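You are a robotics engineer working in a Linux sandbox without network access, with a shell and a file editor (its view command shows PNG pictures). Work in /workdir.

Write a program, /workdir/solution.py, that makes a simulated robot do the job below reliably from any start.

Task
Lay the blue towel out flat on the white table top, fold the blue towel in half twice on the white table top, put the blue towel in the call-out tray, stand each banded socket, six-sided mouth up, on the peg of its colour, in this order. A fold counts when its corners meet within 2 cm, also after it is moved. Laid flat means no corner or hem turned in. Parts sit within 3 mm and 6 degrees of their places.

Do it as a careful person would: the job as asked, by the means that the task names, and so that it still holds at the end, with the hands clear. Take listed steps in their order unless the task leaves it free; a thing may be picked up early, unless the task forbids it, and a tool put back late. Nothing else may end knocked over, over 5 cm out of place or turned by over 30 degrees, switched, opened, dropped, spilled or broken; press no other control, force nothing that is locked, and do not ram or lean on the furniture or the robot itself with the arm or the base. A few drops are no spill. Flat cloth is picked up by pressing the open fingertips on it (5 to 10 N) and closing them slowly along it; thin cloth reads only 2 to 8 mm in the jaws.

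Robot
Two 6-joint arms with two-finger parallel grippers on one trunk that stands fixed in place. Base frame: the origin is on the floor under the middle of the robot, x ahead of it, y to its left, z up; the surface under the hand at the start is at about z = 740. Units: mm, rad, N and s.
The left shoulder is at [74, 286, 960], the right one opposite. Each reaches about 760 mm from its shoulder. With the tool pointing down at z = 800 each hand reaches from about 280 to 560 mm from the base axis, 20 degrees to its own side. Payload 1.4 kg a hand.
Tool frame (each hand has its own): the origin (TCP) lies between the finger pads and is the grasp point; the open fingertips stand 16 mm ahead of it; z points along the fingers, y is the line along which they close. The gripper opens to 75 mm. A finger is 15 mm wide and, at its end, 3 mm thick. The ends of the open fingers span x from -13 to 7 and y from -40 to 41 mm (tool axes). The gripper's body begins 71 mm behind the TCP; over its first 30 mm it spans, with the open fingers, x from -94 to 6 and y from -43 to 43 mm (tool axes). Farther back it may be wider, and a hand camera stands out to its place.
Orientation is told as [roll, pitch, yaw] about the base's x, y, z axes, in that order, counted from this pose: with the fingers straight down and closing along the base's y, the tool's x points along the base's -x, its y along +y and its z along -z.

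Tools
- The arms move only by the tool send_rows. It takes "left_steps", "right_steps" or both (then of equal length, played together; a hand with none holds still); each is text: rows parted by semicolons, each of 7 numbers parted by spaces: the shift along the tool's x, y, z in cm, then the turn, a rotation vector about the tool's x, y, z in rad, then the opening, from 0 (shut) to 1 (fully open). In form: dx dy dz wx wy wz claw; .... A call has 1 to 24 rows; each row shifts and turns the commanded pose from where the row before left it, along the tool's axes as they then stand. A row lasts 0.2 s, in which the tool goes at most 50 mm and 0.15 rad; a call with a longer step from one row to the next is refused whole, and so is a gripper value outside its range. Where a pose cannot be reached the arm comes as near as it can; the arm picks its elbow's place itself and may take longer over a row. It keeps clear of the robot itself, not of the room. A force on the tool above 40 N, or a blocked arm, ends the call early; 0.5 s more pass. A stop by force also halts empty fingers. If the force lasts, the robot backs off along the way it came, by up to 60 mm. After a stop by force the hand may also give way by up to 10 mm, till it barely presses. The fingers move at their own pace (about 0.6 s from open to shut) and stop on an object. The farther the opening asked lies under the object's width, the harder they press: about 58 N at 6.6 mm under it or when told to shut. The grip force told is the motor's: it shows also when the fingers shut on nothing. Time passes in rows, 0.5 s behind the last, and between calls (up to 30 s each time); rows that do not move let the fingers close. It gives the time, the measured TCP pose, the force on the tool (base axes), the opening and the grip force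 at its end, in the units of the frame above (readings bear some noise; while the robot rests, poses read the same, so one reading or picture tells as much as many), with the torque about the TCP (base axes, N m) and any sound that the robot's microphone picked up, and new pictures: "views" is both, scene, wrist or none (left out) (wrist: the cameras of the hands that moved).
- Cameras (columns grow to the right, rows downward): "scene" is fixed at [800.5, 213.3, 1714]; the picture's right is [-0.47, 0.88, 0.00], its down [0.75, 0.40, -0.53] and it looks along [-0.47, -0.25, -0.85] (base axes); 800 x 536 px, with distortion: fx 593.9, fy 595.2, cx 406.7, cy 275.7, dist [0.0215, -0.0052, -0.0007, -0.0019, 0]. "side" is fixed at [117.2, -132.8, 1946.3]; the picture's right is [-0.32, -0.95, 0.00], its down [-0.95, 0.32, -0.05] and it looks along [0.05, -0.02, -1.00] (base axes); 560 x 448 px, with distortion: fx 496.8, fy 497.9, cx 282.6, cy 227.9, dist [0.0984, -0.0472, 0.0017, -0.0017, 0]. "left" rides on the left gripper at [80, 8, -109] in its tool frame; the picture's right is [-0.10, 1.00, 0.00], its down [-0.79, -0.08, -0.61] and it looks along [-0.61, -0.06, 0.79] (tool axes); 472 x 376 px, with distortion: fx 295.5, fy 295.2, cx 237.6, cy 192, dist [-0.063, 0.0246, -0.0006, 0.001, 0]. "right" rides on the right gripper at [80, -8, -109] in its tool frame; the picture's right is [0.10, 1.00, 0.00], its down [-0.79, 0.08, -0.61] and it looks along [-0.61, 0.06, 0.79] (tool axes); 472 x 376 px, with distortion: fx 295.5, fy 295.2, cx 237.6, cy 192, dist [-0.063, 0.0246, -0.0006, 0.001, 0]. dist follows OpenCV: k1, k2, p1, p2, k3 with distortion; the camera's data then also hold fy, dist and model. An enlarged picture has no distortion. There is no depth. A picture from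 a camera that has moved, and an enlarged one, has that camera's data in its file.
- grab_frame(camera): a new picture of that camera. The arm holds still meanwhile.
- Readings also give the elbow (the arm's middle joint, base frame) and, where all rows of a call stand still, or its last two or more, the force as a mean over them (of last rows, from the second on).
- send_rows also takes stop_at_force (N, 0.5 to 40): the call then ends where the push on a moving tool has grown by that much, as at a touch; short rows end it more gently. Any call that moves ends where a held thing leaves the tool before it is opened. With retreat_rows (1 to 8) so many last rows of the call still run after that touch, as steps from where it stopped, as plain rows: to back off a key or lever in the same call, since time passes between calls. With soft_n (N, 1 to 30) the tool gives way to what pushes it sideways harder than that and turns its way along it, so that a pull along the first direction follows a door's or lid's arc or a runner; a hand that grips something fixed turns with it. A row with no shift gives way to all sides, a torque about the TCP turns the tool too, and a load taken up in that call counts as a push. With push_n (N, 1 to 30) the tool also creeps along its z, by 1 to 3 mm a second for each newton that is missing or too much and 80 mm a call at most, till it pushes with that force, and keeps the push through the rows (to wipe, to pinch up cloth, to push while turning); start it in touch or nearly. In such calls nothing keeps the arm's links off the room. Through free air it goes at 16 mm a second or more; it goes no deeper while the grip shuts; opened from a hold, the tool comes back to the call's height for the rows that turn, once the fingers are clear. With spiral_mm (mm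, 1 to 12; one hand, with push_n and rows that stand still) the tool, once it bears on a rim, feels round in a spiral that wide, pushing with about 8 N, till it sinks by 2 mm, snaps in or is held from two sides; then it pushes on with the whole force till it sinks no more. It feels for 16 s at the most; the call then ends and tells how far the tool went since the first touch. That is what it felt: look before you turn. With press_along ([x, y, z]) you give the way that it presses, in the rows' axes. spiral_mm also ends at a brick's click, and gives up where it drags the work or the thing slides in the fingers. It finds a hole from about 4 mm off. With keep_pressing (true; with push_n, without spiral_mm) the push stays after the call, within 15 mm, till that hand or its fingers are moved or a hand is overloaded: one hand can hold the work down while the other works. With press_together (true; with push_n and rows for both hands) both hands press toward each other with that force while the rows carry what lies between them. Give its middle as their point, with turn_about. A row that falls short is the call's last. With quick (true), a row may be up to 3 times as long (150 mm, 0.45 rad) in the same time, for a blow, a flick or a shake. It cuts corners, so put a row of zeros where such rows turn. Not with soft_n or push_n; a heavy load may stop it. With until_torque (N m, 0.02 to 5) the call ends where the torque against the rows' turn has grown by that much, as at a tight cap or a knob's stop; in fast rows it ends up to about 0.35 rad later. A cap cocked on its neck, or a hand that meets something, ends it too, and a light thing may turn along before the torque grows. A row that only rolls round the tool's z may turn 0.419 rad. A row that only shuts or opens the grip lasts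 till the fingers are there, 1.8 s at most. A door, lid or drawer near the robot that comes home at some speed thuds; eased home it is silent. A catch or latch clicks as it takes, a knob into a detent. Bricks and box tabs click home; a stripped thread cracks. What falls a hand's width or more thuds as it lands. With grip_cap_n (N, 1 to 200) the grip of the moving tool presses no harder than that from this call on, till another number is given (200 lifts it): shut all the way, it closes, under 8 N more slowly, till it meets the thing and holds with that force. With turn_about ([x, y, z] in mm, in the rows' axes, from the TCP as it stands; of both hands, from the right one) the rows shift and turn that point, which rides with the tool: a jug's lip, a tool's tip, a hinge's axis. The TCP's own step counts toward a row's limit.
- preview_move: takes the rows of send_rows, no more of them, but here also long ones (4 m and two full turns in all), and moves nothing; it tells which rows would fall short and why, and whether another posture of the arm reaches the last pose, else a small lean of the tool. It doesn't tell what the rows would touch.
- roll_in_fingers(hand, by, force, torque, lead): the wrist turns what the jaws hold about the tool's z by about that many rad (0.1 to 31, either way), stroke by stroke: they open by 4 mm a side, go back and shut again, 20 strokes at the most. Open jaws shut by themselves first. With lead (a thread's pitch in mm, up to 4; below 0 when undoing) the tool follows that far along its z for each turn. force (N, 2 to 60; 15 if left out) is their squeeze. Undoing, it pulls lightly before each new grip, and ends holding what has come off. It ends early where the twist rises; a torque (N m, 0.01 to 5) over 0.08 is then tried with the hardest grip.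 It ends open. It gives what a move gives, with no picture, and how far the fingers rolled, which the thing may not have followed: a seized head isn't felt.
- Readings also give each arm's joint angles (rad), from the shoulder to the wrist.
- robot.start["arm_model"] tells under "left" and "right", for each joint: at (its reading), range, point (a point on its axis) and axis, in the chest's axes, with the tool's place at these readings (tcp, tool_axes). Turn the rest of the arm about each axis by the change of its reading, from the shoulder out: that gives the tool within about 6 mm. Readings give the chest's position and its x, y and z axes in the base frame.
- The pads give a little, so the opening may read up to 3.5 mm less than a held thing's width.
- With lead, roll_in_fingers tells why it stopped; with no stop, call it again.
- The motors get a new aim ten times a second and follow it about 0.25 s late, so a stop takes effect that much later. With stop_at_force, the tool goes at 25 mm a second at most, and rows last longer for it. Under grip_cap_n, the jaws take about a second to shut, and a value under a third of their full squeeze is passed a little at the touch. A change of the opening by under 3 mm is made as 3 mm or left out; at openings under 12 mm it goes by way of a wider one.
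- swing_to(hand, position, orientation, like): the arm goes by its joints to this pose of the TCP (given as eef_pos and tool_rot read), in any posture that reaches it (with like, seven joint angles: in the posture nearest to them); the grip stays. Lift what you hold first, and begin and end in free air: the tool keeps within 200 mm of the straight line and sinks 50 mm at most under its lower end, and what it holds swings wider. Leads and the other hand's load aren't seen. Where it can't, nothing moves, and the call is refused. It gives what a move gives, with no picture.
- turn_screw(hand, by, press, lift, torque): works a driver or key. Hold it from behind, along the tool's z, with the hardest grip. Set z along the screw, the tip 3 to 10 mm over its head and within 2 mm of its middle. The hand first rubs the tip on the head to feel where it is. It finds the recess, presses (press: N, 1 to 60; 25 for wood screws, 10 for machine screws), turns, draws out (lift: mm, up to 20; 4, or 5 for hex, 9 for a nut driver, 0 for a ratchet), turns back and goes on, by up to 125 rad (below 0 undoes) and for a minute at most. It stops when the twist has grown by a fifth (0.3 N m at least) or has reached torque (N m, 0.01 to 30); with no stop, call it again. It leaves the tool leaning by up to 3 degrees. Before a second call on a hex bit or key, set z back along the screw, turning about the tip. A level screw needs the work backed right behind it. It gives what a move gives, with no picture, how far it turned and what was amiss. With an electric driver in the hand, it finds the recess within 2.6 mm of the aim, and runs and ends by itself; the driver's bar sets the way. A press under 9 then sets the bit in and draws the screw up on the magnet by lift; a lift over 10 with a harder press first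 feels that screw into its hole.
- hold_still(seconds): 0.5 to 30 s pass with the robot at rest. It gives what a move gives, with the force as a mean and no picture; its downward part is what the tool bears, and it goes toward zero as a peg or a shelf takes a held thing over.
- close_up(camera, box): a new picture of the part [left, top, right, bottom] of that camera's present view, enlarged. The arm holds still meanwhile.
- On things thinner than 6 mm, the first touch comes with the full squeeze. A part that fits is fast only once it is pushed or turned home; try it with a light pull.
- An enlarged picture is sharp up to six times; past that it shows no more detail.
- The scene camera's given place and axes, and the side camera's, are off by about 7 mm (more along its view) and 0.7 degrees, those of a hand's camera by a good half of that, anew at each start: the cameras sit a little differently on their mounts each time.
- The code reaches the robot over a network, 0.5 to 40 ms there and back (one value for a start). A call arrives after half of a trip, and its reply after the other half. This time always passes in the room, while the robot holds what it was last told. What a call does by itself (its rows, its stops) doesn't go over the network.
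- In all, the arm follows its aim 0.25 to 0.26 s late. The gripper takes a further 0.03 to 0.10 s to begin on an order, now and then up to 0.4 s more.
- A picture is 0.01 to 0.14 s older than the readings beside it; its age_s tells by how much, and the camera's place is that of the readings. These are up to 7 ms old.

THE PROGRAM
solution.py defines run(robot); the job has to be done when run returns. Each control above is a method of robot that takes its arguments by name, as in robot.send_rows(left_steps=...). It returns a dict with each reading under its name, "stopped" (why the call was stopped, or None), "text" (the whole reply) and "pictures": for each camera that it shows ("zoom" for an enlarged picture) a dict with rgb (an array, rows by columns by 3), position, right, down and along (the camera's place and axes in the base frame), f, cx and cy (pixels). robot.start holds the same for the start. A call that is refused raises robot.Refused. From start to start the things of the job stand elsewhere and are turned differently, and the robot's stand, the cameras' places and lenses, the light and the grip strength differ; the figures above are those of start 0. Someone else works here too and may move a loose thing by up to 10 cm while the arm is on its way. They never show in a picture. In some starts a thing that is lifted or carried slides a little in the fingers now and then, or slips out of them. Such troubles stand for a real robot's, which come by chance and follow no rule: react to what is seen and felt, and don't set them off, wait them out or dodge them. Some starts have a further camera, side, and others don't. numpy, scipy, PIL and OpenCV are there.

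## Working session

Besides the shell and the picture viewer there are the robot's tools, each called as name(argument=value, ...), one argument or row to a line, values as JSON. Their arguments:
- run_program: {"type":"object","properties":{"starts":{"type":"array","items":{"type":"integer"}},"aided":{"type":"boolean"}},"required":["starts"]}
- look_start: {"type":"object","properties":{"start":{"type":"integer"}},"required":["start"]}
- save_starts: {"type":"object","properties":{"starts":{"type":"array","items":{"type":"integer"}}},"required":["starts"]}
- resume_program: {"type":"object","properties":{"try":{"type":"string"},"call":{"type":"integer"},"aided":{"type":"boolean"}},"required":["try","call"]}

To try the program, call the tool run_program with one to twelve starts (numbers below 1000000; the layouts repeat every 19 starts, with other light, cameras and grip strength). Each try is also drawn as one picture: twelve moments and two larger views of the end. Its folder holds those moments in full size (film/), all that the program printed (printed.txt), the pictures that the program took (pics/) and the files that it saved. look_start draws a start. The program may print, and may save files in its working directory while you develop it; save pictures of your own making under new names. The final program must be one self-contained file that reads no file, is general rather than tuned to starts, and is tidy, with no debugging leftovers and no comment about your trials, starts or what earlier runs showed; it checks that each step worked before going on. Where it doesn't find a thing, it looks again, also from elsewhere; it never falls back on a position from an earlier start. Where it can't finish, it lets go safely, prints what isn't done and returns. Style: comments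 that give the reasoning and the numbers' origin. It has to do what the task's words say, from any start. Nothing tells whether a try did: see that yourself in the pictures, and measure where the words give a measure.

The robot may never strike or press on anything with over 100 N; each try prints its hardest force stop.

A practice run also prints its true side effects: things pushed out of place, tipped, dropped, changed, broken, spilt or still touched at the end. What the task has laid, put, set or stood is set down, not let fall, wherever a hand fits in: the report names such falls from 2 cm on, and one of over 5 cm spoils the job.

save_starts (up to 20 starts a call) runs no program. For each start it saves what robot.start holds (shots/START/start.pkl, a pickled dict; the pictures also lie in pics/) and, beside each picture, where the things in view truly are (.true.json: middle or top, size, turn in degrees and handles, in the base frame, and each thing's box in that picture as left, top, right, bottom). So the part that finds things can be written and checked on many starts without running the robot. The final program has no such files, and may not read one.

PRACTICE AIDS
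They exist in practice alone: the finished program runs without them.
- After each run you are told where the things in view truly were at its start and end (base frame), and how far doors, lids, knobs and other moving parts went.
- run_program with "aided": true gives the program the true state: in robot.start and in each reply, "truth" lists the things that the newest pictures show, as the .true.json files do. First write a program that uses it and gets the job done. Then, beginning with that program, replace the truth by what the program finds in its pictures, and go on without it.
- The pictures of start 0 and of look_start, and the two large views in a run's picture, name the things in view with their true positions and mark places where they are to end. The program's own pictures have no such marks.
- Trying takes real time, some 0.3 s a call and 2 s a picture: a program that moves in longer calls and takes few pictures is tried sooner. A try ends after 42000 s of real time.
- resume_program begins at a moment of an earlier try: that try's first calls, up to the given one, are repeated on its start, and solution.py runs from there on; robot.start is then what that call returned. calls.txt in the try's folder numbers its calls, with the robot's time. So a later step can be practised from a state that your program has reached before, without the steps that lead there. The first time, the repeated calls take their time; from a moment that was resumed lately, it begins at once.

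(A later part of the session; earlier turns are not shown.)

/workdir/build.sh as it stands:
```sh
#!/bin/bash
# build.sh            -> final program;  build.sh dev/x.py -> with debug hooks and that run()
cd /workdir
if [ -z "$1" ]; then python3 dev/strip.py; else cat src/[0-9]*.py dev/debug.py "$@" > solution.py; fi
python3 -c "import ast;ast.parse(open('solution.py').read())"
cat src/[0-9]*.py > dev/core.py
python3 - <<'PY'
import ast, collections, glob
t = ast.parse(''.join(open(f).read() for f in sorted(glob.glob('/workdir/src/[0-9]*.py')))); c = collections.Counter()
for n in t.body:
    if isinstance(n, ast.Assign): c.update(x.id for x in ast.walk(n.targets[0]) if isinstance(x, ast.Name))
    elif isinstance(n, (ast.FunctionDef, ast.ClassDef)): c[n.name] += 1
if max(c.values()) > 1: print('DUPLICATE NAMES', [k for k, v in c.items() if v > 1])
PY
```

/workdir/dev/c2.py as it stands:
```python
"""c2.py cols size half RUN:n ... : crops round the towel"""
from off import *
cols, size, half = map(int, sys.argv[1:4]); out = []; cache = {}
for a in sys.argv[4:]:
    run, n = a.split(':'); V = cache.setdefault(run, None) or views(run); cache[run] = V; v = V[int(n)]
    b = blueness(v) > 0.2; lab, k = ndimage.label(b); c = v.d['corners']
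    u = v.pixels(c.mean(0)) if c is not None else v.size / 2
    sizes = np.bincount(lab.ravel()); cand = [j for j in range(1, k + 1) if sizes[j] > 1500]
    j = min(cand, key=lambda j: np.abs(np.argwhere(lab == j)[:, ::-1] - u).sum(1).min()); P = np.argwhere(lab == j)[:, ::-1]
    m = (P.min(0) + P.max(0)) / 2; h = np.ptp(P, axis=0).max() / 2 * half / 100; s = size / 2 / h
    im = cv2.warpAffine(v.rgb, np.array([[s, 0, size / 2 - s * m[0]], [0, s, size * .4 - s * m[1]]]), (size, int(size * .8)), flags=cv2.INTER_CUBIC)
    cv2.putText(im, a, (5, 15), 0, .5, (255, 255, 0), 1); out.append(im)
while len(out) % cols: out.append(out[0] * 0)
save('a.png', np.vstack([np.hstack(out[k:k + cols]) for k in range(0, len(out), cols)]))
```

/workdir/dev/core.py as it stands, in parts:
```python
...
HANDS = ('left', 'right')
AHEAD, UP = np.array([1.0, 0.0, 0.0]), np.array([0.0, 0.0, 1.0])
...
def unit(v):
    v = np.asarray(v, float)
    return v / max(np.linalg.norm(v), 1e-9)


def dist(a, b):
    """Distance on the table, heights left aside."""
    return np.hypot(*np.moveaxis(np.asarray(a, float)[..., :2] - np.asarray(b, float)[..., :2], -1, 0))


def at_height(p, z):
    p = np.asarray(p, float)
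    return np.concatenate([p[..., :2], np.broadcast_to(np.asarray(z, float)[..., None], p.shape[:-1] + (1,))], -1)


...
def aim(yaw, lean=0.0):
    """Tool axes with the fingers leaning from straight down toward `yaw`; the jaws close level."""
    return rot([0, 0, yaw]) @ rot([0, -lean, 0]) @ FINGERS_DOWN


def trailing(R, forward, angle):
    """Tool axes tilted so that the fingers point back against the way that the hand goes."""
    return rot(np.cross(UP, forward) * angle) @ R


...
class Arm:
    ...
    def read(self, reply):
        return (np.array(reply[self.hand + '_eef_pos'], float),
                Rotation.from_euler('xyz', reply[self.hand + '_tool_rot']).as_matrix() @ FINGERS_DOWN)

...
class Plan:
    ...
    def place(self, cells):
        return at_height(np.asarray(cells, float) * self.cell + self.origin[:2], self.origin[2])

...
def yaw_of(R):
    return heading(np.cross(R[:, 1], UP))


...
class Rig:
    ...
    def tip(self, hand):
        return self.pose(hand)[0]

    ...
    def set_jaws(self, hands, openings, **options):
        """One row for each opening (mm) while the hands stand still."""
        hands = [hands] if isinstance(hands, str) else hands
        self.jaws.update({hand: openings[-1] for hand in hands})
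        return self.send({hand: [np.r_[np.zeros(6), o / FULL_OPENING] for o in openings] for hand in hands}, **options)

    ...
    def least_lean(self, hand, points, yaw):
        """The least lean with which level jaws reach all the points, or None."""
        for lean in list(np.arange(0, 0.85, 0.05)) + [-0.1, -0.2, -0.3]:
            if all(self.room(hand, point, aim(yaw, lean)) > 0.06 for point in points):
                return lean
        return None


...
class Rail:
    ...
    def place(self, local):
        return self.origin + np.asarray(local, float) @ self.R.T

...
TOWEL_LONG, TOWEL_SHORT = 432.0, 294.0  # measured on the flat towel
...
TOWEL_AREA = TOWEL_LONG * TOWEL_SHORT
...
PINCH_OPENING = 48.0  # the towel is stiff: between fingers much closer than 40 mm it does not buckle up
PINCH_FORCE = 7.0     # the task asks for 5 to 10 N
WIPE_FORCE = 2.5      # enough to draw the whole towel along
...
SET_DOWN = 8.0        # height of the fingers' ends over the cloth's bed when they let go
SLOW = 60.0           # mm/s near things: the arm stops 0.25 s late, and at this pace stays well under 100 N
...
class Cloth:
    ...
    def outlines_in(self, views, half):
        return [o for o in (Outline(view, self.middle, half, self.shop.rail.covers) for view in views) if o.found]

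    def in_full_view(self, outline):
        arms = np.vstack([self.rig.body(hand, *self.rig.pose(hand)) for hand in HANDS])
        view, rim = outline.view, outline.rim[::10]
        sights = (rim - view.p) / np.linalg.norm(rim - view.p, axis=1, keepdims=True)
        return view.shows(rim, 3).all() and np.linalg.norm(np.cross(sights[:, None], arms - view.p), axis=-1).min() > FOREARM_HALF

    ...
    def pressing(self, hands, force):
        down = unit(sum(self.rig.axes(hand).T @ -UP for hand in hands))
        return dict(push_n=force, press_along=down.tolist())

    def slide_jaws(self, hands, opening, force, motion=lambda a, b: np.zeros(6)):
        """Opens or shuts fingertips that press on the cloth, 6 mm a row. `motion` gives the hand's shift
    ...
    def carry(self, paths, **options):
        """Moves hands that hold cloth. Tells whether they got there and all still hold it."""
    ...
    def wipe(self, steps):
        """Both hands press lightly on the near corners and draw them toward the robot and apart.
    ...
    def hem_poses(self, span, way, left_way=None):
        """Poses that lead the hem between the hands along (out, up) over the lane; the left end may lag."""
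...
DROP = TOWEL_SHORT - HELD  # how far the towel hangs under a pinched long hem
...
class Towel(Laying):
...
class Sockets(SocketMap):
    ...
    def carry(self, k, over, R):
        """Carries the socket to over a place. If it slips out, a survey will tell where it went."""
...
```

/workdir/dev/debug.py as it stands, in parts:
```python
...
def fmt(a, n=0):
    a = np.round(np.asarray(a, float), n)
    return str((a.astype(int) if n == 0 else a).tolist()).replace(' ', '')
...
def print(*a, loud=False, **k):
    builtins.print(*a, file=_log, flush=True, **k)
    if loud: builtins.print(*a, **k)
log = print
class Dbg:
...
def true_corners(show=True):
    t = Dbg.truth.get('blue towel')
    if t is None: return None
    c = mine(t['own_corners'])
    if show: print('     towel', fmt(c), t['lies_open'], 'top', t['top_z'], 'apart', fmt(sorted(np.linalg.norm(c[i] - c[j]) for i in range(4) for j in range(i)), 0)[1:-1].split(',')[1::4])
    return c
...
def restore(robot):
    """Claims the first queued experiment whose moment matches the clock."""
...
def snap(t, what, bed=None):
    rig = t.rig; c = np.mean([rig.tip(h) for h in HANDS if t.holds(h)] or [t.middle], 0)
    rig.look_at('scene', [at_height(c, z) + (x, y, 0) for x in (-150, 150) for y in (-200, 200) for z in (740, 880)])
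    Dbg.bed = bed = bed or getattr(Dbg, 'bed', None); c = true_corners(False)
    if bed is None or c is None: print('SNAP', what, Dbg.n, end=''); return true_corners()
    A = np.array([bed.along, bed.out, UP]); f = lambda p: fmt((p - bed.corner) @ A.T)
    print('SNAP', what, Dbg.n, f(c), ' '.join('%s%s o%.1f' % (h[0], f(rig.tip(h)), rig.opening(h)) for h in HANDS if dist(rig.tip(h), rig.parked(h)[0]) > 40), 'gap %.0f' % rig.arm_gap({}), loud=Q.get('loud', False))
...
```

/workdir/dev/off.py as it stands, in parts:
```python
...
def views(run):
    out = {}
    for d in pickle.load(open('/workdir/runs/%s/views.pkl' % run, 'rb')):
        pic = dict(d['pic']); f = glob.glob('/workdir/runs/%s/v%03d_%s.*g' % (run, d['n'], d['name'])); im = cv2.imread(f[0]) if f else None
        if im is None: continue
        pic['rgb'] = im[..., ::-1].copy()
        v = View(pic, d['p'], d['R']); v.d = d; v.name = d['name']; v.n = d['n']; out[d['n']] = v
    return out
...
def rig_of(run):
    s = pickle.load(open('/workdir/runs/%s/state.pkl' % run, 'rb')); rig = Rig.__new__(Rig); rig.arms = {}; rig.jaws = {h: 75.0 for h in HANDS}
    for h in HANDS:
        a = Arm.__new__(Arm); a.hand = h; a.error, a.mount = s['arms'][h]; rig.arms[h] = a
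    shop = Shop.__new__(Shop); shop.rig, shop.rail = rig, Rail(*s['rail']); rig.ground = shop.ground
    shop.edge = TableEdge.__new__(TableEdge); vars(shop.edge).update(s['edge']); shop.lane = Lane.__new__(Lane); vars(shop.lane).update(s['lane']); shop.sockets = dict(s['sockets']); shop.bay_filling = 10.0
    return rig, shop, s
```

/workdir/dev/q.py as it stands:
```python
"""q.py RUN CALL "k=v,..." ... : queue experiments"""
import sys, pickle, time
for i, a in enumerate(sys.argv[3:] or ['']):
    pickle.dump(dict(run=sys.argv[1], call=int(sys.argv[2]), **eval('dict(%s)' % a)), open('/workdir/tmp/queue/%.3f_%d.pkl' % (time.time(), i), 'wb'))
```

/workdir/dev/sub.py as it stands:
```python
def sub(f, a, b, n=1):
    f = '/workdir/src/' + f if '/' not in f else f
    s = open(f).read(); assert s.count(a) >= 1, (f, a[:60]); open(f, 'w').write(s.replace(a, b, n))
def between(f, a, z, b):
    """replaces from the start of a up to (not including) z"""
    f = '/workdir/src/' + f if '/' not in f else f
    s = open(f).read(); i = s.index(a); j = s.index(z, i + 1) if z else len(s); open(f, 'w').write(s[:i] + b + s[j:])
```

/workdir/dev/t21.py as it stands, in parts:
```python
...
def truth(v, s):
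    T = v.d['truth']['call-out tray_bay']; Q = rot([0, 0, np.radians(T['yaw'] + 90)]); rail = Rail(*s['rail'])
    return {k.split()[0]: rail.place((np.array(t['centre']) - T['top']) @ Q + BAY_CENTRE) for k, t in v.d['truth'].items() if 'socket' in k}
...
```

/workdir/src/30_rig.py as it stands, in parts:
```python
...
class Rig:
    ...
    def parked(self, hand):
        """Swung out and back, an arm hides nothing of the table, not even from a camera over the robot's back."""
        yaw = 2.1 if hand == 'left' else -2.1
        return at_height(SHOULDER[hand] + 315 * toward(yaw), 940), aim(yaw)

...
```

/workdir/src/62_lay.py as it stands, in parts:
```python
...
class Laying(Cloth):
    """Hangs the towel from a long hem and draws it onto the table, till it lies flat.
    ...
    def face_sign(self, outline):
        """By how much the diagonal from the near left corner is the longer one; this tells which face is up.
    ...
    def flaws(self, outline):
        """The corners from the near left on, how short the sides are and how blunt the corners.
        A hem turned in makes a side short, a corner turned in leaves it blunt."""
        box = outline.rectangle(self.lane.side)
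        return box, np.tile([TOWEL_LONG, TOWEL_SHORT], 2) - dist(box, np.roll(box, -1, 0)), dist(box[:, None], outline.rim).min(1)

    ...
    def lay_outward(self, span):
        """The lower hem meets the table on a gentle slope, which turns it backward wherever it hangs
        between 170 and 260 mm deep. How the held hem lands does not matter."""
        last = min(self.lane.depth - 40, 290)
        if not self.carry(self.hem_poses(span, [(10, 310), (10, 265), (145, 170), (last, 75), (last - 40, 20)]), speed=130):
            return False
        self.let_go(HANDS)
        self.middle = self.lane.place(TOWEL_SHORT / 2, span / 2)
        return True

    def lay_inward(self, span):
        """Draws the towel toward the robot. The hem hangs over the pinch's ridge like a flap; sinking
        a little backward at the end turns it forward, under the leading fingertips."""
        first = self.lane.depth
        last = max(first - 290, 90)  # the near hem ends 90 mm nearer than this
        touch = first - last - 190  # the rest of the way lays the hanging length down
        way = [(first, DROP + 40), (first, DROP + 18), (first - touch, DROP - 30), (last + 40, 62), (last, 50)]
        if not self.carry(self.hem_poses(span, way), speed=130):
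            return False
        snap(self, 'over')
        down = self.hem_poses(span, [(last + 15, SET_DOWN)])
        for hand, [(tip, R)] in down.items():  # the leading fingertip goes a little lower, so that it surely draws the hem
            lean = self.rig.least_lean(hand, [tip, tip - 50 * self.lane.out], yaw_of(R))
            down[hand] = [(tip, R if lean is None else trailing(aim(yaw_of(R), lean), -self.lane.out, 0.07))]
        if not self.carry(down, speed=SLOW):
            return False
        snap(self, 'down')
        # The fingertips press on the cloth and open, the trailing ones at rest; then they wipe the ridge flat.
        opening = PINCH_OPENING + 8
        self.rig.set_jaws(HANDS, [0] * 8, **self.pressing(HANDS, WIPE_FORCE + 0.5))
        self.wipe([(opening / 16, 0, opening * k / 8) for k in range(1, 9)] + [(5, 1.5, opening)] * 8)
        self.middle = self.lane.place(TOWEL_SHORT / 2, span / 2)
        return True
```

```bash
cd /workdir/dev; ls ../runs/138_start89/*.jpg | xargs -n1 basename | tr '\n' ' '; sed -n 14,50p ../runs/138_start89/log.txt | cut -c1-150; python3 c2.py 3 420 135 138_start89:224 138_start89:226 138_start89:233 138_start89:250 138_start89:252 138_start89:254 138_start89:261 138_start89:262
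```

```text
v224_scene.jpg v226_scene.jpg v233_scene.jpg v234_side.jpg v238_left.jpg v241_right.jpg v250_scene.jpg v252_scene.jpg v254_scene.jpg v261_scene.jpg v262_side.jpg #234 area 0.51 ends [[161,-18,0],[155,409,0]] true [[286,-22,1],[158,-17,9],[154,413,2],[273,411,1]]
  #235 t482 r24 l [412,183,888] F[-2,1,0] o74.9 g0 
  #236 t485 r11 l [384,-170,808] F[0,-1,0] o74.9 g0 
  #239 t490 r15 r [381,-602,805] F[1,0,1] o74.9 g0 
  #242 t492 r2 l [388,-224,785] F[6,-8,-2] o47.9 g0 | r [387,-610,785] F[6,-5,-1] o47.9 g0 
  #243 t493 r3 l [387,-220,753] F[-8,8,2] o47.9 g0 | r [386,-612,756] F[0,0,1] o47.9 g0 
  #244 t494 r1 l [386,-225,751] F[-6,9,4] o47.9 g0 | r [387,-611,748] F[0,-1,1] o47.9 g0 
  #245 t496 r8 l [387,-232,750] F[4,-5,8] o47.9 g0 
  #246 t498 r8 r [387,-611,743] F[2,-1,10] o47.9 g0 
  #247 t512 r11 l [390,-239,749] F[2,-3,9] o2.0 g52 | r [387,-608,742] F[1,-3,11] o2.3 g52 
  #248 t512 r2 l [388,-229,755] F[1,-3,0] o2.0 g52 | r [385,-607,759] F[5,-6,-2] o2.3 g52 
  #249 t515 r10 l [340,-230,1046] F[-3,8,-5] o2.0 g52 | r [347,-604,1048] F[4,-5,4] o2.3 g52 
span 378.5333036799478
     towel [[328,-195,792],[315,-227,1019],[332,-624,1033],[369,-625,812]] 0.16 top 1066.0 apart ['230', '492']
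  span 378.5333036799478 hung at 250 [[133,-15,50],[120,17,277],[137,414,291],[174,415,70]]
  #251 t520 r24 l [290,-226,791] F[3,-8,0] o2.0 g52 | r [288,-602,789] F[3,-2,-2] o2.3 g52 
SNAP over 252     towel [[515,-176,741],[265,-210,772],[272,-612,771],[511,-611,744]] 0.84 top 804.0 apart ['254', '500']
  #253 t522 r4 l [301,-226,753] F[2,-6,2] o2.0 g52 | r [298,-604,753] F[0,1,2] o2.3 g52 
SNAP down 254     towel [[508,-172,741],[274,-212,746],[277,-615,741],[512,-608,743]] 0.84 top 768.0 apart ['237', '499']
  #255 t524 r8 l [301,-227,752] F[1,-3,6] o2.0 g52 | r [298,-603,744] F[0,0,2] o2.3 g52 
  #256 t528 r16 l [241,-225,754] F[4,-7,6] o55.4 g0 | r [235,-612,747] F[2,2,8] o56.1 g0 
  #257 t529 r3 l [253,-212,801] F[-2,4,0] o55.8 g0 | r [251,-614,801] F[-1,1,-2] o56.4 g0 
  #258 t531 r8 l [255,-212,1080] F[1,-1,-2] o74.9 g0 | r [249,-616,1080] F[1,0,-2] o74.9 g0 
  #259 t536 r24 l [187,533,962] F[1,3,1] o74.9 g0 | r [-13,-611,975] F[2,4,-2] o74.9 g0 
  #260 t539 r8 l [-96,574,937] F[2,-4,-2] o74.9 g0 | r [-94,-573,943] F[2,1,1] o74.9 g0 
survey at 262 2
     towel [[429,-149,741],[184,-188,745],[184,-611,742],[477,-581,744]] 0.93 top 759.0 apart ['294', '523']
#262 area 0.93 ['[10,4,1,43]', '[2,2,2,4]']
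```

View /workdir/tmp/a.png

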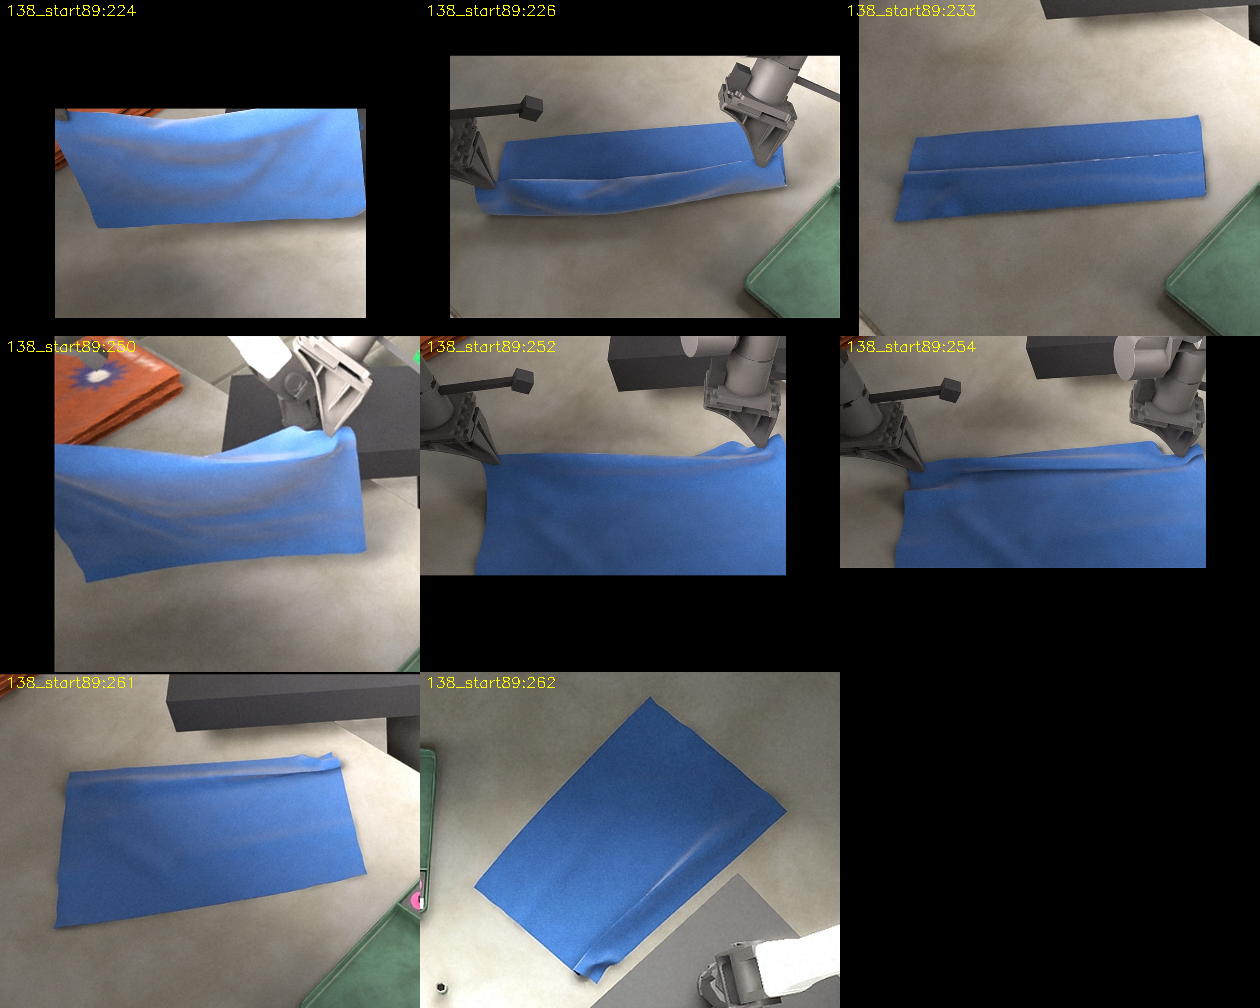

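```bash
cd /workdir/dev && cat > p49.py <<'EOF'
def lay_in(self, span, q):
    first = self.lane.depth
    last = max(first - 290, 90)
    touch = first - last - 190
    way = [(first, DROP + 40), (first, DROP + 18), (first - touch, DROP - 30), (last + 40, 62), (last, 50)]
    if not q.get('over') and not self.carry(self.hem_poses(span, way), speed=130):
        return False
    down = self.hem_poses(span, [(last + 15, SET_DOWN)])
    for hand, [(tip, R)] in down.items():
        lean = self.rig.least_lean(hand, [tip, tip - 50 * self.lane.out], yaw_of(R))
        down[hand] = [(tip, R if lean is None else trailing(aim(yaw_of(R), lean), -self.lane.out, q.get('tilt', 0.07)))]
    if not self.carry(down, speed=SLOW):
        return False
    tell(self, 'down')
    opening = q.get('opening', 56)
    if q.get('force'):
        self.rig.set_jaws(HANDS, [0] * 8, **self.pressing(HANDS, q['force']))
        self.slide_jaws(HANDS, opening, q['force'], lambda a, b: np.r_[q.get('follow', 0) * (a - b) / 2 * self.lane.out, 0, 0, 0])
        tell(self, 'spread')
        self.rig.set_jaws(HANDS, [opening] * 4, **self.pressing(HANDS, WIPE_FORCE))
        rest = np.mean([(self.rig.tip(h) - self.lane.origin) @ self.lane.out for h in HANDS]) - (last - 53)
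        self.wipe([(rest / 10, 1.2, opening)] * 10)
    else:
        self.rig.set_jaws(HANDS, [0] * 8, **self.pressing(HANDS, WIPE_FORCE + 0.5))
        self.wipe([(opening / 16, 0, opening * k / 8) for k in range(1, 9)] + [(5, 1.5, opening)] * 8)
    tell(self, 'wiped')
def tell(t, what):
    lane = t.lane; A = np.array([lane.out, lane.side, UP]); snap(t, what); c = (true_corners(False) - lane.origin) @ A.T
    print(what, Dbg.n, fmt(c), 'sides %.0f %.0f' % (dist(c[0], c[1]), dist(c[2], c[3])), 'tips', fmt([(t.rig.tip(h) - lane.origin) @ A.T for h in HANDS]), 'top', Dbg.truth['blue towel']['top_z'], loud=True)
@guarded
def run(robot):
    rig, shop, q = restore(robot); t = Towel(shop)
    lay_in(t, q['span'], q)
EOF
cd .. && ./build.sh dev/p49.py && cd dev && python3 q.py 131_start89 222 "span=378.6" "span=378.6, tilt=0, force=7, follow=1"
```

```text
(no output)
```

resume_program(
  try="131_start89",
  call=222,
  aided=true,
)

```text
start 89: the program ran to its end; ended at 474 s after 7 calls; force stops 0; side effects: none; picture: runs/141_start89/film.png
truly, at the start (base frame, mm): blue towel middle [362.0, -282.0, 760.0], its own corners [[497.0, -248.0, 755.0], [409.0, -260.0, 741.0], [243.0, -347.0, 742.0], [333.0, -198.0, 741.0]], 23% lying open; white table top top [304.0, -474.0, 740.0], turned 45.0 degrees; call-out tray top [678.0, -70.0, 744.0], turned -135.0 degrees; red banded socket middle [608.0, 201.0, 755.0], turned 121.0 degrees; blue banded socket middle [469.0, 46.0, 755.0], turned -42.0 degrees; green banded socket middle [338.0, -8.0, 755.0], turned -171.0 degrees; yellow banded socket middle [526.0, 123.0, 755.0], turned -68.0 degrees; purple banded socket middle [464.0, 126.0, 755.0], turned -116.0 degrees; orange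 banded socket middle [631.0, 239.0, 755.0], turned 50.0 degrees; white banded socket middle [596.0, 149.0, 755.0], turned -78.0 degrees; black banded socket middle [512.0, 65.0, 755.0], turned -125.0 degrees; pink banded socket middle [541.0, 192.0, 755.0], turned 120.0 degrees; call-out tray middle [654.0, -46.0, 754.0], turned -135.0 degrees
truly, at the end (base frame, mm): blue towel middle [313.0, -410.0, 742.0], its own corners [[235.0, -188.0, 741.0], [455.0, -199.0, 741.0], [443.0, -632.0, 741.0], [226.0, -623.0, 743.0]], 86% lying open; white table top top [304.0, -474.0, 740.0], turned 45.0 degrees; call-out tray top [678.0, -70.0, 744.0], turned -135.0 degrees; red banded socket middle [608.0, 201.0, 755.0], turned 121.0 degrees; blue banded socket middle [469.0, 46.0, 755.0], turned -42.0 degrees; green banded socket middle [338.0, -8.0, 755.0], turned -171.0 degrees; yellow banded socket middle [526.0, 123.0, 755.0], turned -68.0 degrees; purple banded socket middle [464.0, 126.0, 755.0], turned -116.0 degrees; orange banded socket middle [631.0, 239.0, 755.0], turned 50.0 degrees; white banded socket middle [596.0, 149.0, 755.0], turned -78.0 degrees; black banded socket middle [512.0, 65.0, 755.0], turned -125.0 degrees; pink banded socket middle [541.0, 192.0, 755.0], turned 120.0 degrees; call-out tray middle [654.0, -46.0, 754.0], turned -135.0 degrees; orange t-shirt middle [41.0, -1015.0, 790.0], its own corners (two of the hem, then the upper outer ends) [[1.0, -915.0, 746.0], [11.0, -951.0, 745.0], [-56.0, -975.0, 774.0], [-46.0, -965.0, 748.0]], the middle of its top edge [67.0, -1072.0, 822.0], 12% lying open
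EXP {'run': '131_start89', 'call': 222, 'span': 378.6}
down 225 [[124,-20,-1],[286,-19,-1],[279,414,-1],[122,404,-1]] sides 162 157 tips [[104,15,11],[104,394,8]] top 766.0
wiped 229 [[41,-25,-1],[261,-14,-1],[250,419,-1],[33,410,1]] sides 220 217 tips [[60,6,59],[56,406,61]] top 757.0
```

resume_program(
  try="131_start89",
  call=222,
  aided=true,
)

```text
start 89: the program ran to its end; ended at 477 s after 10 calls; force stops 0; side effects: none; picture: runs/142_start89/film.png
truly, at the start (base frame, mm): blue towel middle [362.0, -282.0, 760.0], its own corners [[497.0, -248.0, 755.0], [409.0, -260.0, 741.0], [243.0, -347.0, 742.0], [333.0, -198.0, 741.0]], 23% lying open; white table top top [304.0, -474.0, 740.0], turned 45.0 degrees; call-out tray top [678.0, -70.0, 744.0], turned -135.0 degrees; red banded socket middle [608.0, 201.0, 755.0], turned 121.0 degrees; blue banded socket middle [469.0, 46.0, 755.0], turned -42.0 degrees; green banded socket middle [338.0, -8.0, 755.0], turned -171.0 degrees; yellow banded socket middle [526.0, 123.0, 755.0], turned -68.0 degrees; purple banded socket middle [464.0, 126.0, 755.0], turned -116.0 degrees; orange banded socket middle [631.0, 239.0, 755.0], turned 50.0 degrees; white banded socket middle [596.0, 149.0, 755.0], turned -78.0 degrees; black banded socket middle [512.0, 65.0, 755.0], turned -125.0 degrees; pink banded socket middle [541.0, 192.0, 755.0], turned 120.0 degrees; call-out tray middle [654.0, -46.0, 754.0], turned -135.0 degrees
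truly, at the end (base frame, mm): blue towel middle [249.0, -408.0, 744.0], its own corners [[210.0, -187.0, 741.0], [378.0, -196.0, 741.0], [370.0, -628.0, 741.0], [210.0, -623.0, 741.0]], 75% lying open; white table top top [304.0, -474.0, 740.0], turned 45.0 degrees; call-out tray top [678.0, -70.0, 744.0], turned -135.0 degrees; red banded socket middle [608.0, 201.0, 755.0], turned 121.0 degrees; blue banded socket middle [469.0, 46.0, 755.0], turned -42.0 degrees; green banded socket middle [338.0, -8.0, 755.0], turned -171.0 degrees; yellow banded socket middle [526.0, 123.0, 755.0], turned -68.0 degrees; purple banded socket middle [464.0, 126.0, 755.0], turned -116.0 degrees; orange banded socket middle [631.0, 239.0, 755.0], turned 50.0 degrees; white banded socket middle [596.0, 149.0, 755.0], turned -78.0 degrees; black banded socket middle [512.0, 65.0, 755.0], turned -125.0 degrees; pink banded socket middle [541.0, 192.0, 755.0], turned 120.0 degrees; call-out tray middle [654.0, -46.0, 754.0], turned -135.0 degrees; orange t-shirt middle [41.0, -1015.0, 790.0], its own corners (two of the hem, then the upper outer ends) [[1.0, -915.0, 746.0], [11.0, -951.0, 745.0], [-56.0, -975.0, 774.0], [-46.0, -965.0, 748.0]], the middle of its top edge [67.0, -1072.0, 822.0], 12% lying open
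EXP {'run': '131_start89', 'call': 222, 'span': 378.6, 'tilt': 0, 'force': 7, 'follow': 1}
down 225 [[110,-26,3],[275,-19,-1],[274,414,-1],[111,408,-2]] sides 165 163 tips [[106,19,12],[103,390,9]] top 774.0
spread 228 [[65,-17,-1],[236,-14,-1],[231,421,-1],[67,408,-1]] sides 171 165 tips [[88,30,10],[85,389,5]] top 774.0
wiped 232 [[16,-26,-1],[184,-17,-1],[177,415,-1],[17,410,-1]] sides 168 160 tips [[52,8,58],[50,406,60]] top 776.0
```

```bash
cd /workdir/dev; wc -l ../runs/138_start89/calls.txt; sed -n '249,254p' ../runs/138_start89/calls.txt | cut -c1-100; python3 q.py 138_start89 252 "span=378.5, over=1, tilt=0, force=7, follow=1" "span=378.5, over=1, tilt=0, force=7, follow=0"
```

```text
262 ../runs/138_start89/calls.txt
249 515.0 s send_rows
250 515.0 s grab_frame
251 520.4 s send_rows
252 520.4 s close_up
253 521.7 s send_rows
254 521.7 s close_up
```

resume_program(
  try="138_start89",
  call=252,
  aided=true,
)

```text
start 89: the program ran to its end; ended at 532 s after 9 calls; force stops 0; side effects: none; picture: runs/143_start89/film.png
truly, at the start (base frame, mm): blue towel middle [362.0, -282.0, 760.0], its own corners [[497.0, -248.0, 755.0], [409.0, -260.0, 741.0], [243.0, -347.0, 742.0], [333.0, -198.0, 741.0]], 23% lying open; white table top top [304.0, -474.0, 740.0], turned 45.0 degrees; call-out tray top [678.0, -70.0, 744.0], turned -135.0 degrees; red banded socket middle [608.0, 201.0, 755.0], turned 121.0 degrees; blue banded socket middle [469.0, 46.0, 755.0], turned -42.0 degrees; green banded socket middle [338.0, -8.0, 755.0], turned -171.0 degrees; yellow banded socket middle [526.0, 123.0, 755.0], turned -68.0 degrees; purple banded socket middle [464.0, 126.0, 755.0], turned -116.0 degrees; orange banded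 socket middle [631.0, 239.0, 755.0], turned 50.0 degrees; white banded socket middle [596.0, 149.0, 755.0], turned -78.0 degrees; black banded socket middle [512.0, 65.0, 755.0], turned -125.0 degrees; pink banded socket middle [541.0, 192.0, 755.0], turned 120.0 degrees; call-out tray middle [654.0, -46.0, 754.0], turned -135.0 degrees
truly, at the end (base frame, mm): blue towel middle [332.0, -407.0, 741.0], its own corners [[482.0, -191.0, 741.0], [192.0, -193.0, 752.0], [179.0, -623.0, 743.0], [473.0, -625.0, 744.0]], 100% lying open; white table top top [304.0, -474.0, 740.0], turned 45.0 degrees; call-out tray top [678.0, -70.0, 744.0], turned -135.0 degrees; red banded socket middle [608.0, 201.0, 755.0], turned 121.0 degrees; blue banded socket middle [469.0, 46.0, 755.0], turned -42.0 degrees; green banded socket middle [338.0, -8.0, 755.0], turned -171.0 degrees; yellow banded socket middle [526.0, 123.0, 755.0], turned -68.0 degrees; purple banded socket middle [464.0, 126.0, 755.0], turned -116.0 degrees; orange banded socket middle [631.0, 239.0, 755.0], turned 50.0 degrees; white banded socket middle [596.0, 149.0, 755.0], turned -78.0 degrees; black banded socket middle [512.0, 65.0, 755.0], turned -125.0 degrees; pink banded socket middle [541.0, 192.0, 755.0], turned 120.0 degrees; call-out tray middle [654.0, -46.0, 754.0], turned -135.0 degrees; orange t-shirt middle [41.0, -1015.0, 790.0], its own corners (two of the hem, then the upper outer ends) [[1.0, -915.0, 746.0], [11.0, -951.0, 745.0], [-56.0, -975.0, 774.0], [-46.0, -965.0, 748.0]], the middle of its top edge [67.0, -1072.0, 822.0], 12% lying open
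EXP {'run': '138_start89', 'call': 252, 'span': 378.5, 'over': 1, 'tilt': 0, 'force': 7, 'follow': 1}
down 254 [[315,-37,-1],[80,1,6],[82,404,-1],[317,399,1]] sides 238 235 tips [[106,16,11],[103,394,11]] top 768.0
spread 257 [[315,-37,-1],[44,7,7],[35,401,-2],[317,399,2]] sides 274 282 tips [[88,26,8],[82,392,2]] top 761.0
wiped 261 [[288,-23,-1],[-2,-20,10],[-14,410,1],[280,411,2]] sides 290 294 tips [[51,3,57],[50,404,56]] top 752.0
```

resume_program(
  try="138_start89",
  call=252,
  aided=true,
)

```text
start 89: the program ran to its end; ended at 532 s after 9 calls; force stops 0; side effects: none; picture: runs/144_start89/film.png
truly, at the start (base frame, mm): blue towel middle [362.0, -282.0, 760.0], its own corners [[497.0, -248.0, 755.0], [409.0, -260.0, 741.0], [243.0, -347.0, 742.0], [333.0, -198.0, 741.0]], 23% lying open; white table top top [304.0, -474.0, 740.0], turned 45.0 degrees; call-out tray top [678.0, -70.0, 744.0], turned -135.0 degrees; red banded socket middle [608.0, 201.0, 755.0], turned 121.0 degrees; blue banded socket middle [469.0, 46.0, 755.0], turned -42.0 degrees; green banded socket middle [338.0, -8.0, 755.0], turned -171.0 degrees; yellow banded socket middle [526.0, 123.0, 755.0], turned -68.0 degrees; purple banded socket middle [464.0, 126.0, 755.0], turned -116.0 degrees; orange banded socket middle [631.0, 239.0, 755.0], turned 50.0 degrees; white banded socket middle [596.0, 149.0, 755.0], turned -78.0 degrees; black banded socket middle [512.0, 65.0, 755.0], turned -125.0 degrees; pink banded socket middle [541.0, 192.0, 755.0], turned 120.0 degrees; call-out tray middle [654.0, -46.0, 754.0], turned -135.0 degrees
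truly, at the end (base frame, mm): blue towel middle [350.0, -416.0, 742.0], its own corners [[508.0, -208.0, 741.0], [243.0, -200.0, 748.0], [183.0, -621.0, 743.0], [475.0, -642.0, 744.0]], 97% lying open; white table top top [304.0, -474.0, 740.0], turned 45.0 degrees; call-out tray top [678.0, -70.0, 744.0], turned -135.0 degrees; red banded socket middle [608.0, 201.0, 755.0], turned 121.0 degrees; blue banded socket middle [469.0, 46.0, 755.0], turned -42.0 degrees; green banded socket middle [338.0, -8.0, 755.0], turned -171.0 degrees; yellow banded socket middle [526.0, 123.0, 755.0], turned -68.0 degrees; purple banded socket middle [464.0, 126.0, 755.0], turned -116.0 degrees; orange banded socket middle [631.0, 239.0, 755.0], turned 50.0 degrees; white banded socket middle [596.0, 149.0, 755.0], turned -78.0 degrees; black banded socket middle [512.0, 65.0, 755.0], turned -125.0 degrees; pink banded socket middle [541.0, 192.0, 755.0], turned 120.0 degrees; call-out tray middle [654.0, -46.0, 754.0], turned -135.0 degrees; orange t-shirt middle [41.0, -1015.0, 790.0], its own corners (two of the hem, then the upper outer ends) [[1.0, -915.0, 746.0], [11.0, -951.0, 745.0], [-56.0, -975.0, 774.0], [-46.0, -965.0, 748.0]], the middle of its top edge [67.0, -1072.0, 822.0], 12% lying open
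EXP {'run': '138_start89', 'call': 252, 'span': 378.5, 'over': 1, 'tilt': 0, 'force': 7, 'follow': 0}
down 254 [[315,-37,-1],[80,2,6],[82,404,-1],[317,399,1]] sides 238 235 tips [[106,15,10],[103,393,11]] top 768.0
spread 257 [[315,-35,-1],[89,-8,7],[61,402,-2],[316,399,2]] sides 227 255 tips [[106,21,7],[109,391,2]] top 759.0
wiped 261 [[314,-6,-1],[49,-13,6],[-10,408,1],[282,428,2]] sides 265 293 tips [[61,7,55],[53,404,57]] top 759.0
```

```bash
cd /workdir/dev && cp ../tmp/src_131/30_rig.py ../src/30_rig.py && python3 - <<'EOF'
from sub import *
between('62_lay.py', "        for hand, [(tip, R)] in down.items():", "        self.middle = self.lane.place(TOWEL_SHORT / 2, span / 2)\n        return True\n\x00", "") if False else None
sub('62_lay.py', "in down.items():  # the leading fingertip goes a little lower, so that it surely draws the hem", "in down.items():  # level jaws, so that both fingertips bear")
sub('62_lay.py', "trailing(aim(yaw_of(R), lean), -self.lane.out, 0.07))]", "aim(yaw_of(R), lean))]")
sub('62_lay.py', """        # The fingertips press on the cloth and open, the trailing ones at rest; then they wipe the ridge flat.
        opening = PINCH_OPENING + 8
        self.rig.set_jaws(HANDS, [0] * 8, **self.pressing(HANDS, WIPE_FORCE + 0.5))
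        self.wipe([(opening / 16, 0, opening * k / 8) for k in range(1, 9)] + [(5, 1.5, opening)] * 8)
""", """        # A pinched ridge can hold together more firmly than the towel holds on the table. So the fingertips
        # spread it as they pinched it, the trailing ones at rest, before they wipe the rest flat.
        opening = PINCH_OPENING + 8
        self.rig.set_jaws(HANDS, [0] * 8, **self.pressing(HANDS, PINCH_FORCE))
        self.slide_jaws(HANDS, opening, PINCH_FORCE, lambda a, b: np.r_[(a - b) / 2 * self.lane.out, 0, 0, 0])
        snap(self, 'spread')
        self.rig.set_jaws(HANDS, [opening] * 4, **self.pressing(HANDS, WIPE_FORCE))
        self.wipe([(4.5, 1.2, opening)] * 10)
""")
EOF
cd .. && ./build.sh dev/p46.py && cd dev && python3 smoke.py; cat off.py; cat > s1.py <<'EOF'
"""flat or folded towel: the scene camera's outline against the truth"""
from off import *
for d in sorted(glob.glob('/workdir/runs/131_start*')):
    run = d.split('/')[-1]; L = open(d + '/log.txt').read().split('\n'); V = views(run); rig, shop, st = rig_of(run); rig.pose = lambda h: rig.parked(h); t = Laying(shop); k = 0
    for i, l in enumerate(L):
        if l.startswith('survey at'): n = int(l.split()[2])
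        if l.startswith('diagonals') and k < (6 if run[9:] in ('40', '42') else 2):
            k += 1; v = next(V[j] for j in range(n, 0, -1) if j in V and V[j].name == 'scene'); c = v.d['corners']; t.middle = at_height(c.mean(0), 742)
            o = t.outlines_in([v], 440)[0]; box, short, blunt = t.flaws(o); tc = c[[dist(c, b).argmin() for b in box]]
            print(run[9:], n, 'full' if t.in_full_view(o) else 'part', '%.2f' % unit(v.p - o.middle)[2], 'scene %.1f' % t.face_sign(o), fmt(short), fmt(blunt), '%.3f' % (o.area / TOWEL_AREA), '| true %.1f' % (dist(tc[0], tc[2]) - dist(tc[1], tc[3])), fmt(np.tile([432, 294], 2) - dist(tc, np.roll(tc, -1, 0))), '| used', l.split()[1], L[i + 1][15:-11])
EOF
python3 s1.py
```

```text
undefined ['a', 'b', 'k', 'way', 'x', 'xs', 'y', 'ys', 'z', 'zs']
attrs []
reached first call
import sys, pickle, glob, json
sys.path.insert(0, '/workdir/dev')
from core import *
np.set_printoptions(suppress=True, linewidth=200, precision=1)
def fmt(a, n=0):
    a = np.round(np.asarray(a, float), n)
    return str((a.astype(int) if n == 0 else a).tolist()).replace(' ', '')
import core
core.fmt = fmt; core.Q = {}; core.log = lambda *a, **k: None
def views(run):
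    out = {}
    for d in pickle.load(open('/workdir/runs/%s/views.pkl' % run, 'rb')):
        pic = dict(d['pic']); f = glob.glob('/workdir/runs/%s/v%03d_%s.*g' % (run, d['n'], d['name'])); im = cv2.imread(f[0]) if f else None
        if im is None: continue
        pic['rgb'] = im[..., ::-1].copy()
        v = View(pic, d['p'], d['R']); v.d = d; v.name = d['name']; v.n = d['n']; out[d['n']] = v
    return out
def start(n): return pickle.load(open('/workdir/shots/%d/start.pkl' % n, 'rb'))
def save(name, rgb): cv2.imwrite('/workdir/tmp/' + name, np.clip(np.nan_to_num(rgb), 0, 255).astype(np.uint8)[..., ::-1])
def rig_of(run):
    s = pickle.load(open('/workdir/runs/%s/state.pkl' % run, 'rb')); rig = Rig.__new__(Rig); rig.arms = {}; rig.jaws = {h: 75.0 for h in HANDS}
    for h in HANDS:
        a = Arm.__new__(Arm); a.hand = h; a.error, a.mount = s['arms'][h]; rig.arms[h] = a
    shop = Shop.__new__(Shop); shop.rig, shop.rail = rig, Rail(*s['rail']); rig.ground = shop.ground
    shop.edge = TableEdge.__new__(TableEdge); vars(shop.edge).update(s['edge']); shop.lane = Lane.__new__(Lane); vars(shop.lane).update(s['lane']); shop.sockets = dict(s['sockets']); shop.bay_filling = 10.0
    return rig, shop, s
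40 336 part 0.85 scene -80.3 [-2,-2,-4,0] [1,1,111,4] 0.911 | true -8.2 [-5,1,5,0] | used -9.5 [-9,-1,-4,1] area 1.015 blunt [0,0,1,5
40 421 part 0.85 scene -74.0 [-2,2,-5,22] [2,3,107,4] 0.883 | true 1.0 [-5,-1,-5,24] | used -5.2 [-9,-1,-8,22] area 0.985 blunt [4,2,3,4
40 508 part 0.85 scene -77.2 [-2,0,-2,2] [1,0,109,0] 0.913 | true -1.3 [-4,2,-1,-1] | used -6.7 [-9,3,-6,3] area 1.014 blunt [1,1,0,2
40 594 part 0.85 scene -76.6 [-3,-3,-2,4] [1,3,112,1] 0.910 | true 3.1 [-4,-1,-5,1] | used -6.2 [-8,-1,-9,6] area 1.015 blunt [2,3,3,2
40 677 part 0.85 scene -75.1 [-2,62,61,27] [1,0,2,3] 0.881 | true -9.1 [-4,1,-3,30] | used -14.2 [-9,2,-8,28] area 0.974 blunt [2,1,1,3
42 195 part 0.75 scene -35.3 [6,36,35,1] [2,3,16,3] 0.932 | true -14.9 [20,19,8,9] | used -4.7 [6,26,-9,-8] area 0.971 blunt [13,11,11,2
42 284 part 0.76 scene -43.0 [-1,35,43,1] [3,15,15,2] 0.934 | true 29.1 [12,36,-2,-1] | used 6.8 [-10,19,-8,0] area 0.983 blunt [2,16,3,2]
42 317 part 0.75 scene -25.4 [1,4,20,3] [1,13,20,3] 0.976 | true 21.9 [14,18,1,-1] | used 6.8 [-10,4,-7,4] area 1.008 blunt [1,14,4,7]
42 333 part 0.75 scene -26.2 [1,5,20,3] [2,13,20,3] 0.975 | true 21.9 [14,18,1,-1] | used 5.1 [-10,3,-2,3] area 1.011 blunt [1,13,1,6]
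42 606 part 0.76 scene -65.6 [0,45,59,0] [0,13,6,2] 0.929 | true 25.8 [11,15,-3,-3] | used 7.4 [-1,4,-15,4] area 1.002 blunt [1,13,2,2]
57 188 full 0.63 scene -11.4 [3,2,0,22] [1,4,4,1] 0.962 | true -15.9 [-2,1,-2,22] | used -13.6 [-1,0,-1,21] area 0.973 blunt [2,2,5,2
57 251 full 0.63 scene 13.4 [2,5,3,5] [0,6,2,3] 0.984 | true 23.6 [8,5,2,0] | used 22.5 [1,8,0,3] area 0.991 blunt [1,9,2,4]
60 181 full 0.85 scene 12.6 [-1,0,2,4] [0,2,2,3] 1.000 | true 12.8 [-4,0,4,1] | used 12.4 [-1,0,3,4] area 1.000 blunt [0,2,2,3]
66 338 full 0.58 scene 13.6 [-7,10,2,2] [1,22,1,1] 0.989 | true 29.0 [18,25,6,-1] | used 16.1 [2,8,2,1] area 0.990 blunt [1,16,5,2]
66 351 full 0.58 scene 11.7 [0,7,2,1] [1,12,1,1] 0.987 | true 26.4 [17,21,6,-1] | used 14.1 [2,5,2,1] area 0.991 blunt [1,16,4,2]
71 256 part 0.84 scene -46.3 [-2,21,38,10] [2,1,21,0] 0.953 | true 9.4 [-3,0,-1,9] | used 9.5 [0,1,6,9] area 0.985 blunt [1,2,1,1]
72 163 full 0.73 scene -16.6 [-2,3,6,2] [10,3,6,1] 0.995 | true -20.9 [3,2,9,8] | used -16.3 [-4,1,5,-2] area 1.007 blunt [11,2,6,2
72 219 full 0.72 scene 6.9 [-2,1,-1,1] [0,4,3,1] 1.006 | true 6.0 [-4,-2,-1,-1] | used 6.7 [-4,-1,-3,-1] area 1.015 blunt [1,2,3,2]
81 418 full 0.86 scene 24.7 [3,2,2,3] [2,8,4,16] 0.993 | true 33.1 [10,15,9,11] | used 20.5 [2,2,1,2] area 0.993 blunt [0,12,6,14]
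81 442 full 0.86 scene 16.4 [3,1,1,2] [3,3,5,12] 0.996 | true 18.3 [4,10,4,8] | used 11.2 [2,2,0,1] area 0.996 blunt [1,6,5,10]
83 290 full 0.51 scene -9.2 [4,5,8,1] [14,4,4,2] 0.987 | true -41.1 [13,10,14,19] | used -23.0 [-1,4,4,0] area 0.997 blunt [16,2,12,4
89 155 full 0.77 scene -12.8 [-3,5,5,2] [1,1,5,2] 0.994 | true -14.3 [-4,4,7,0] | used -15.0 [-3,5,7,1] area 0.993 blunt [1,2,5,1
```

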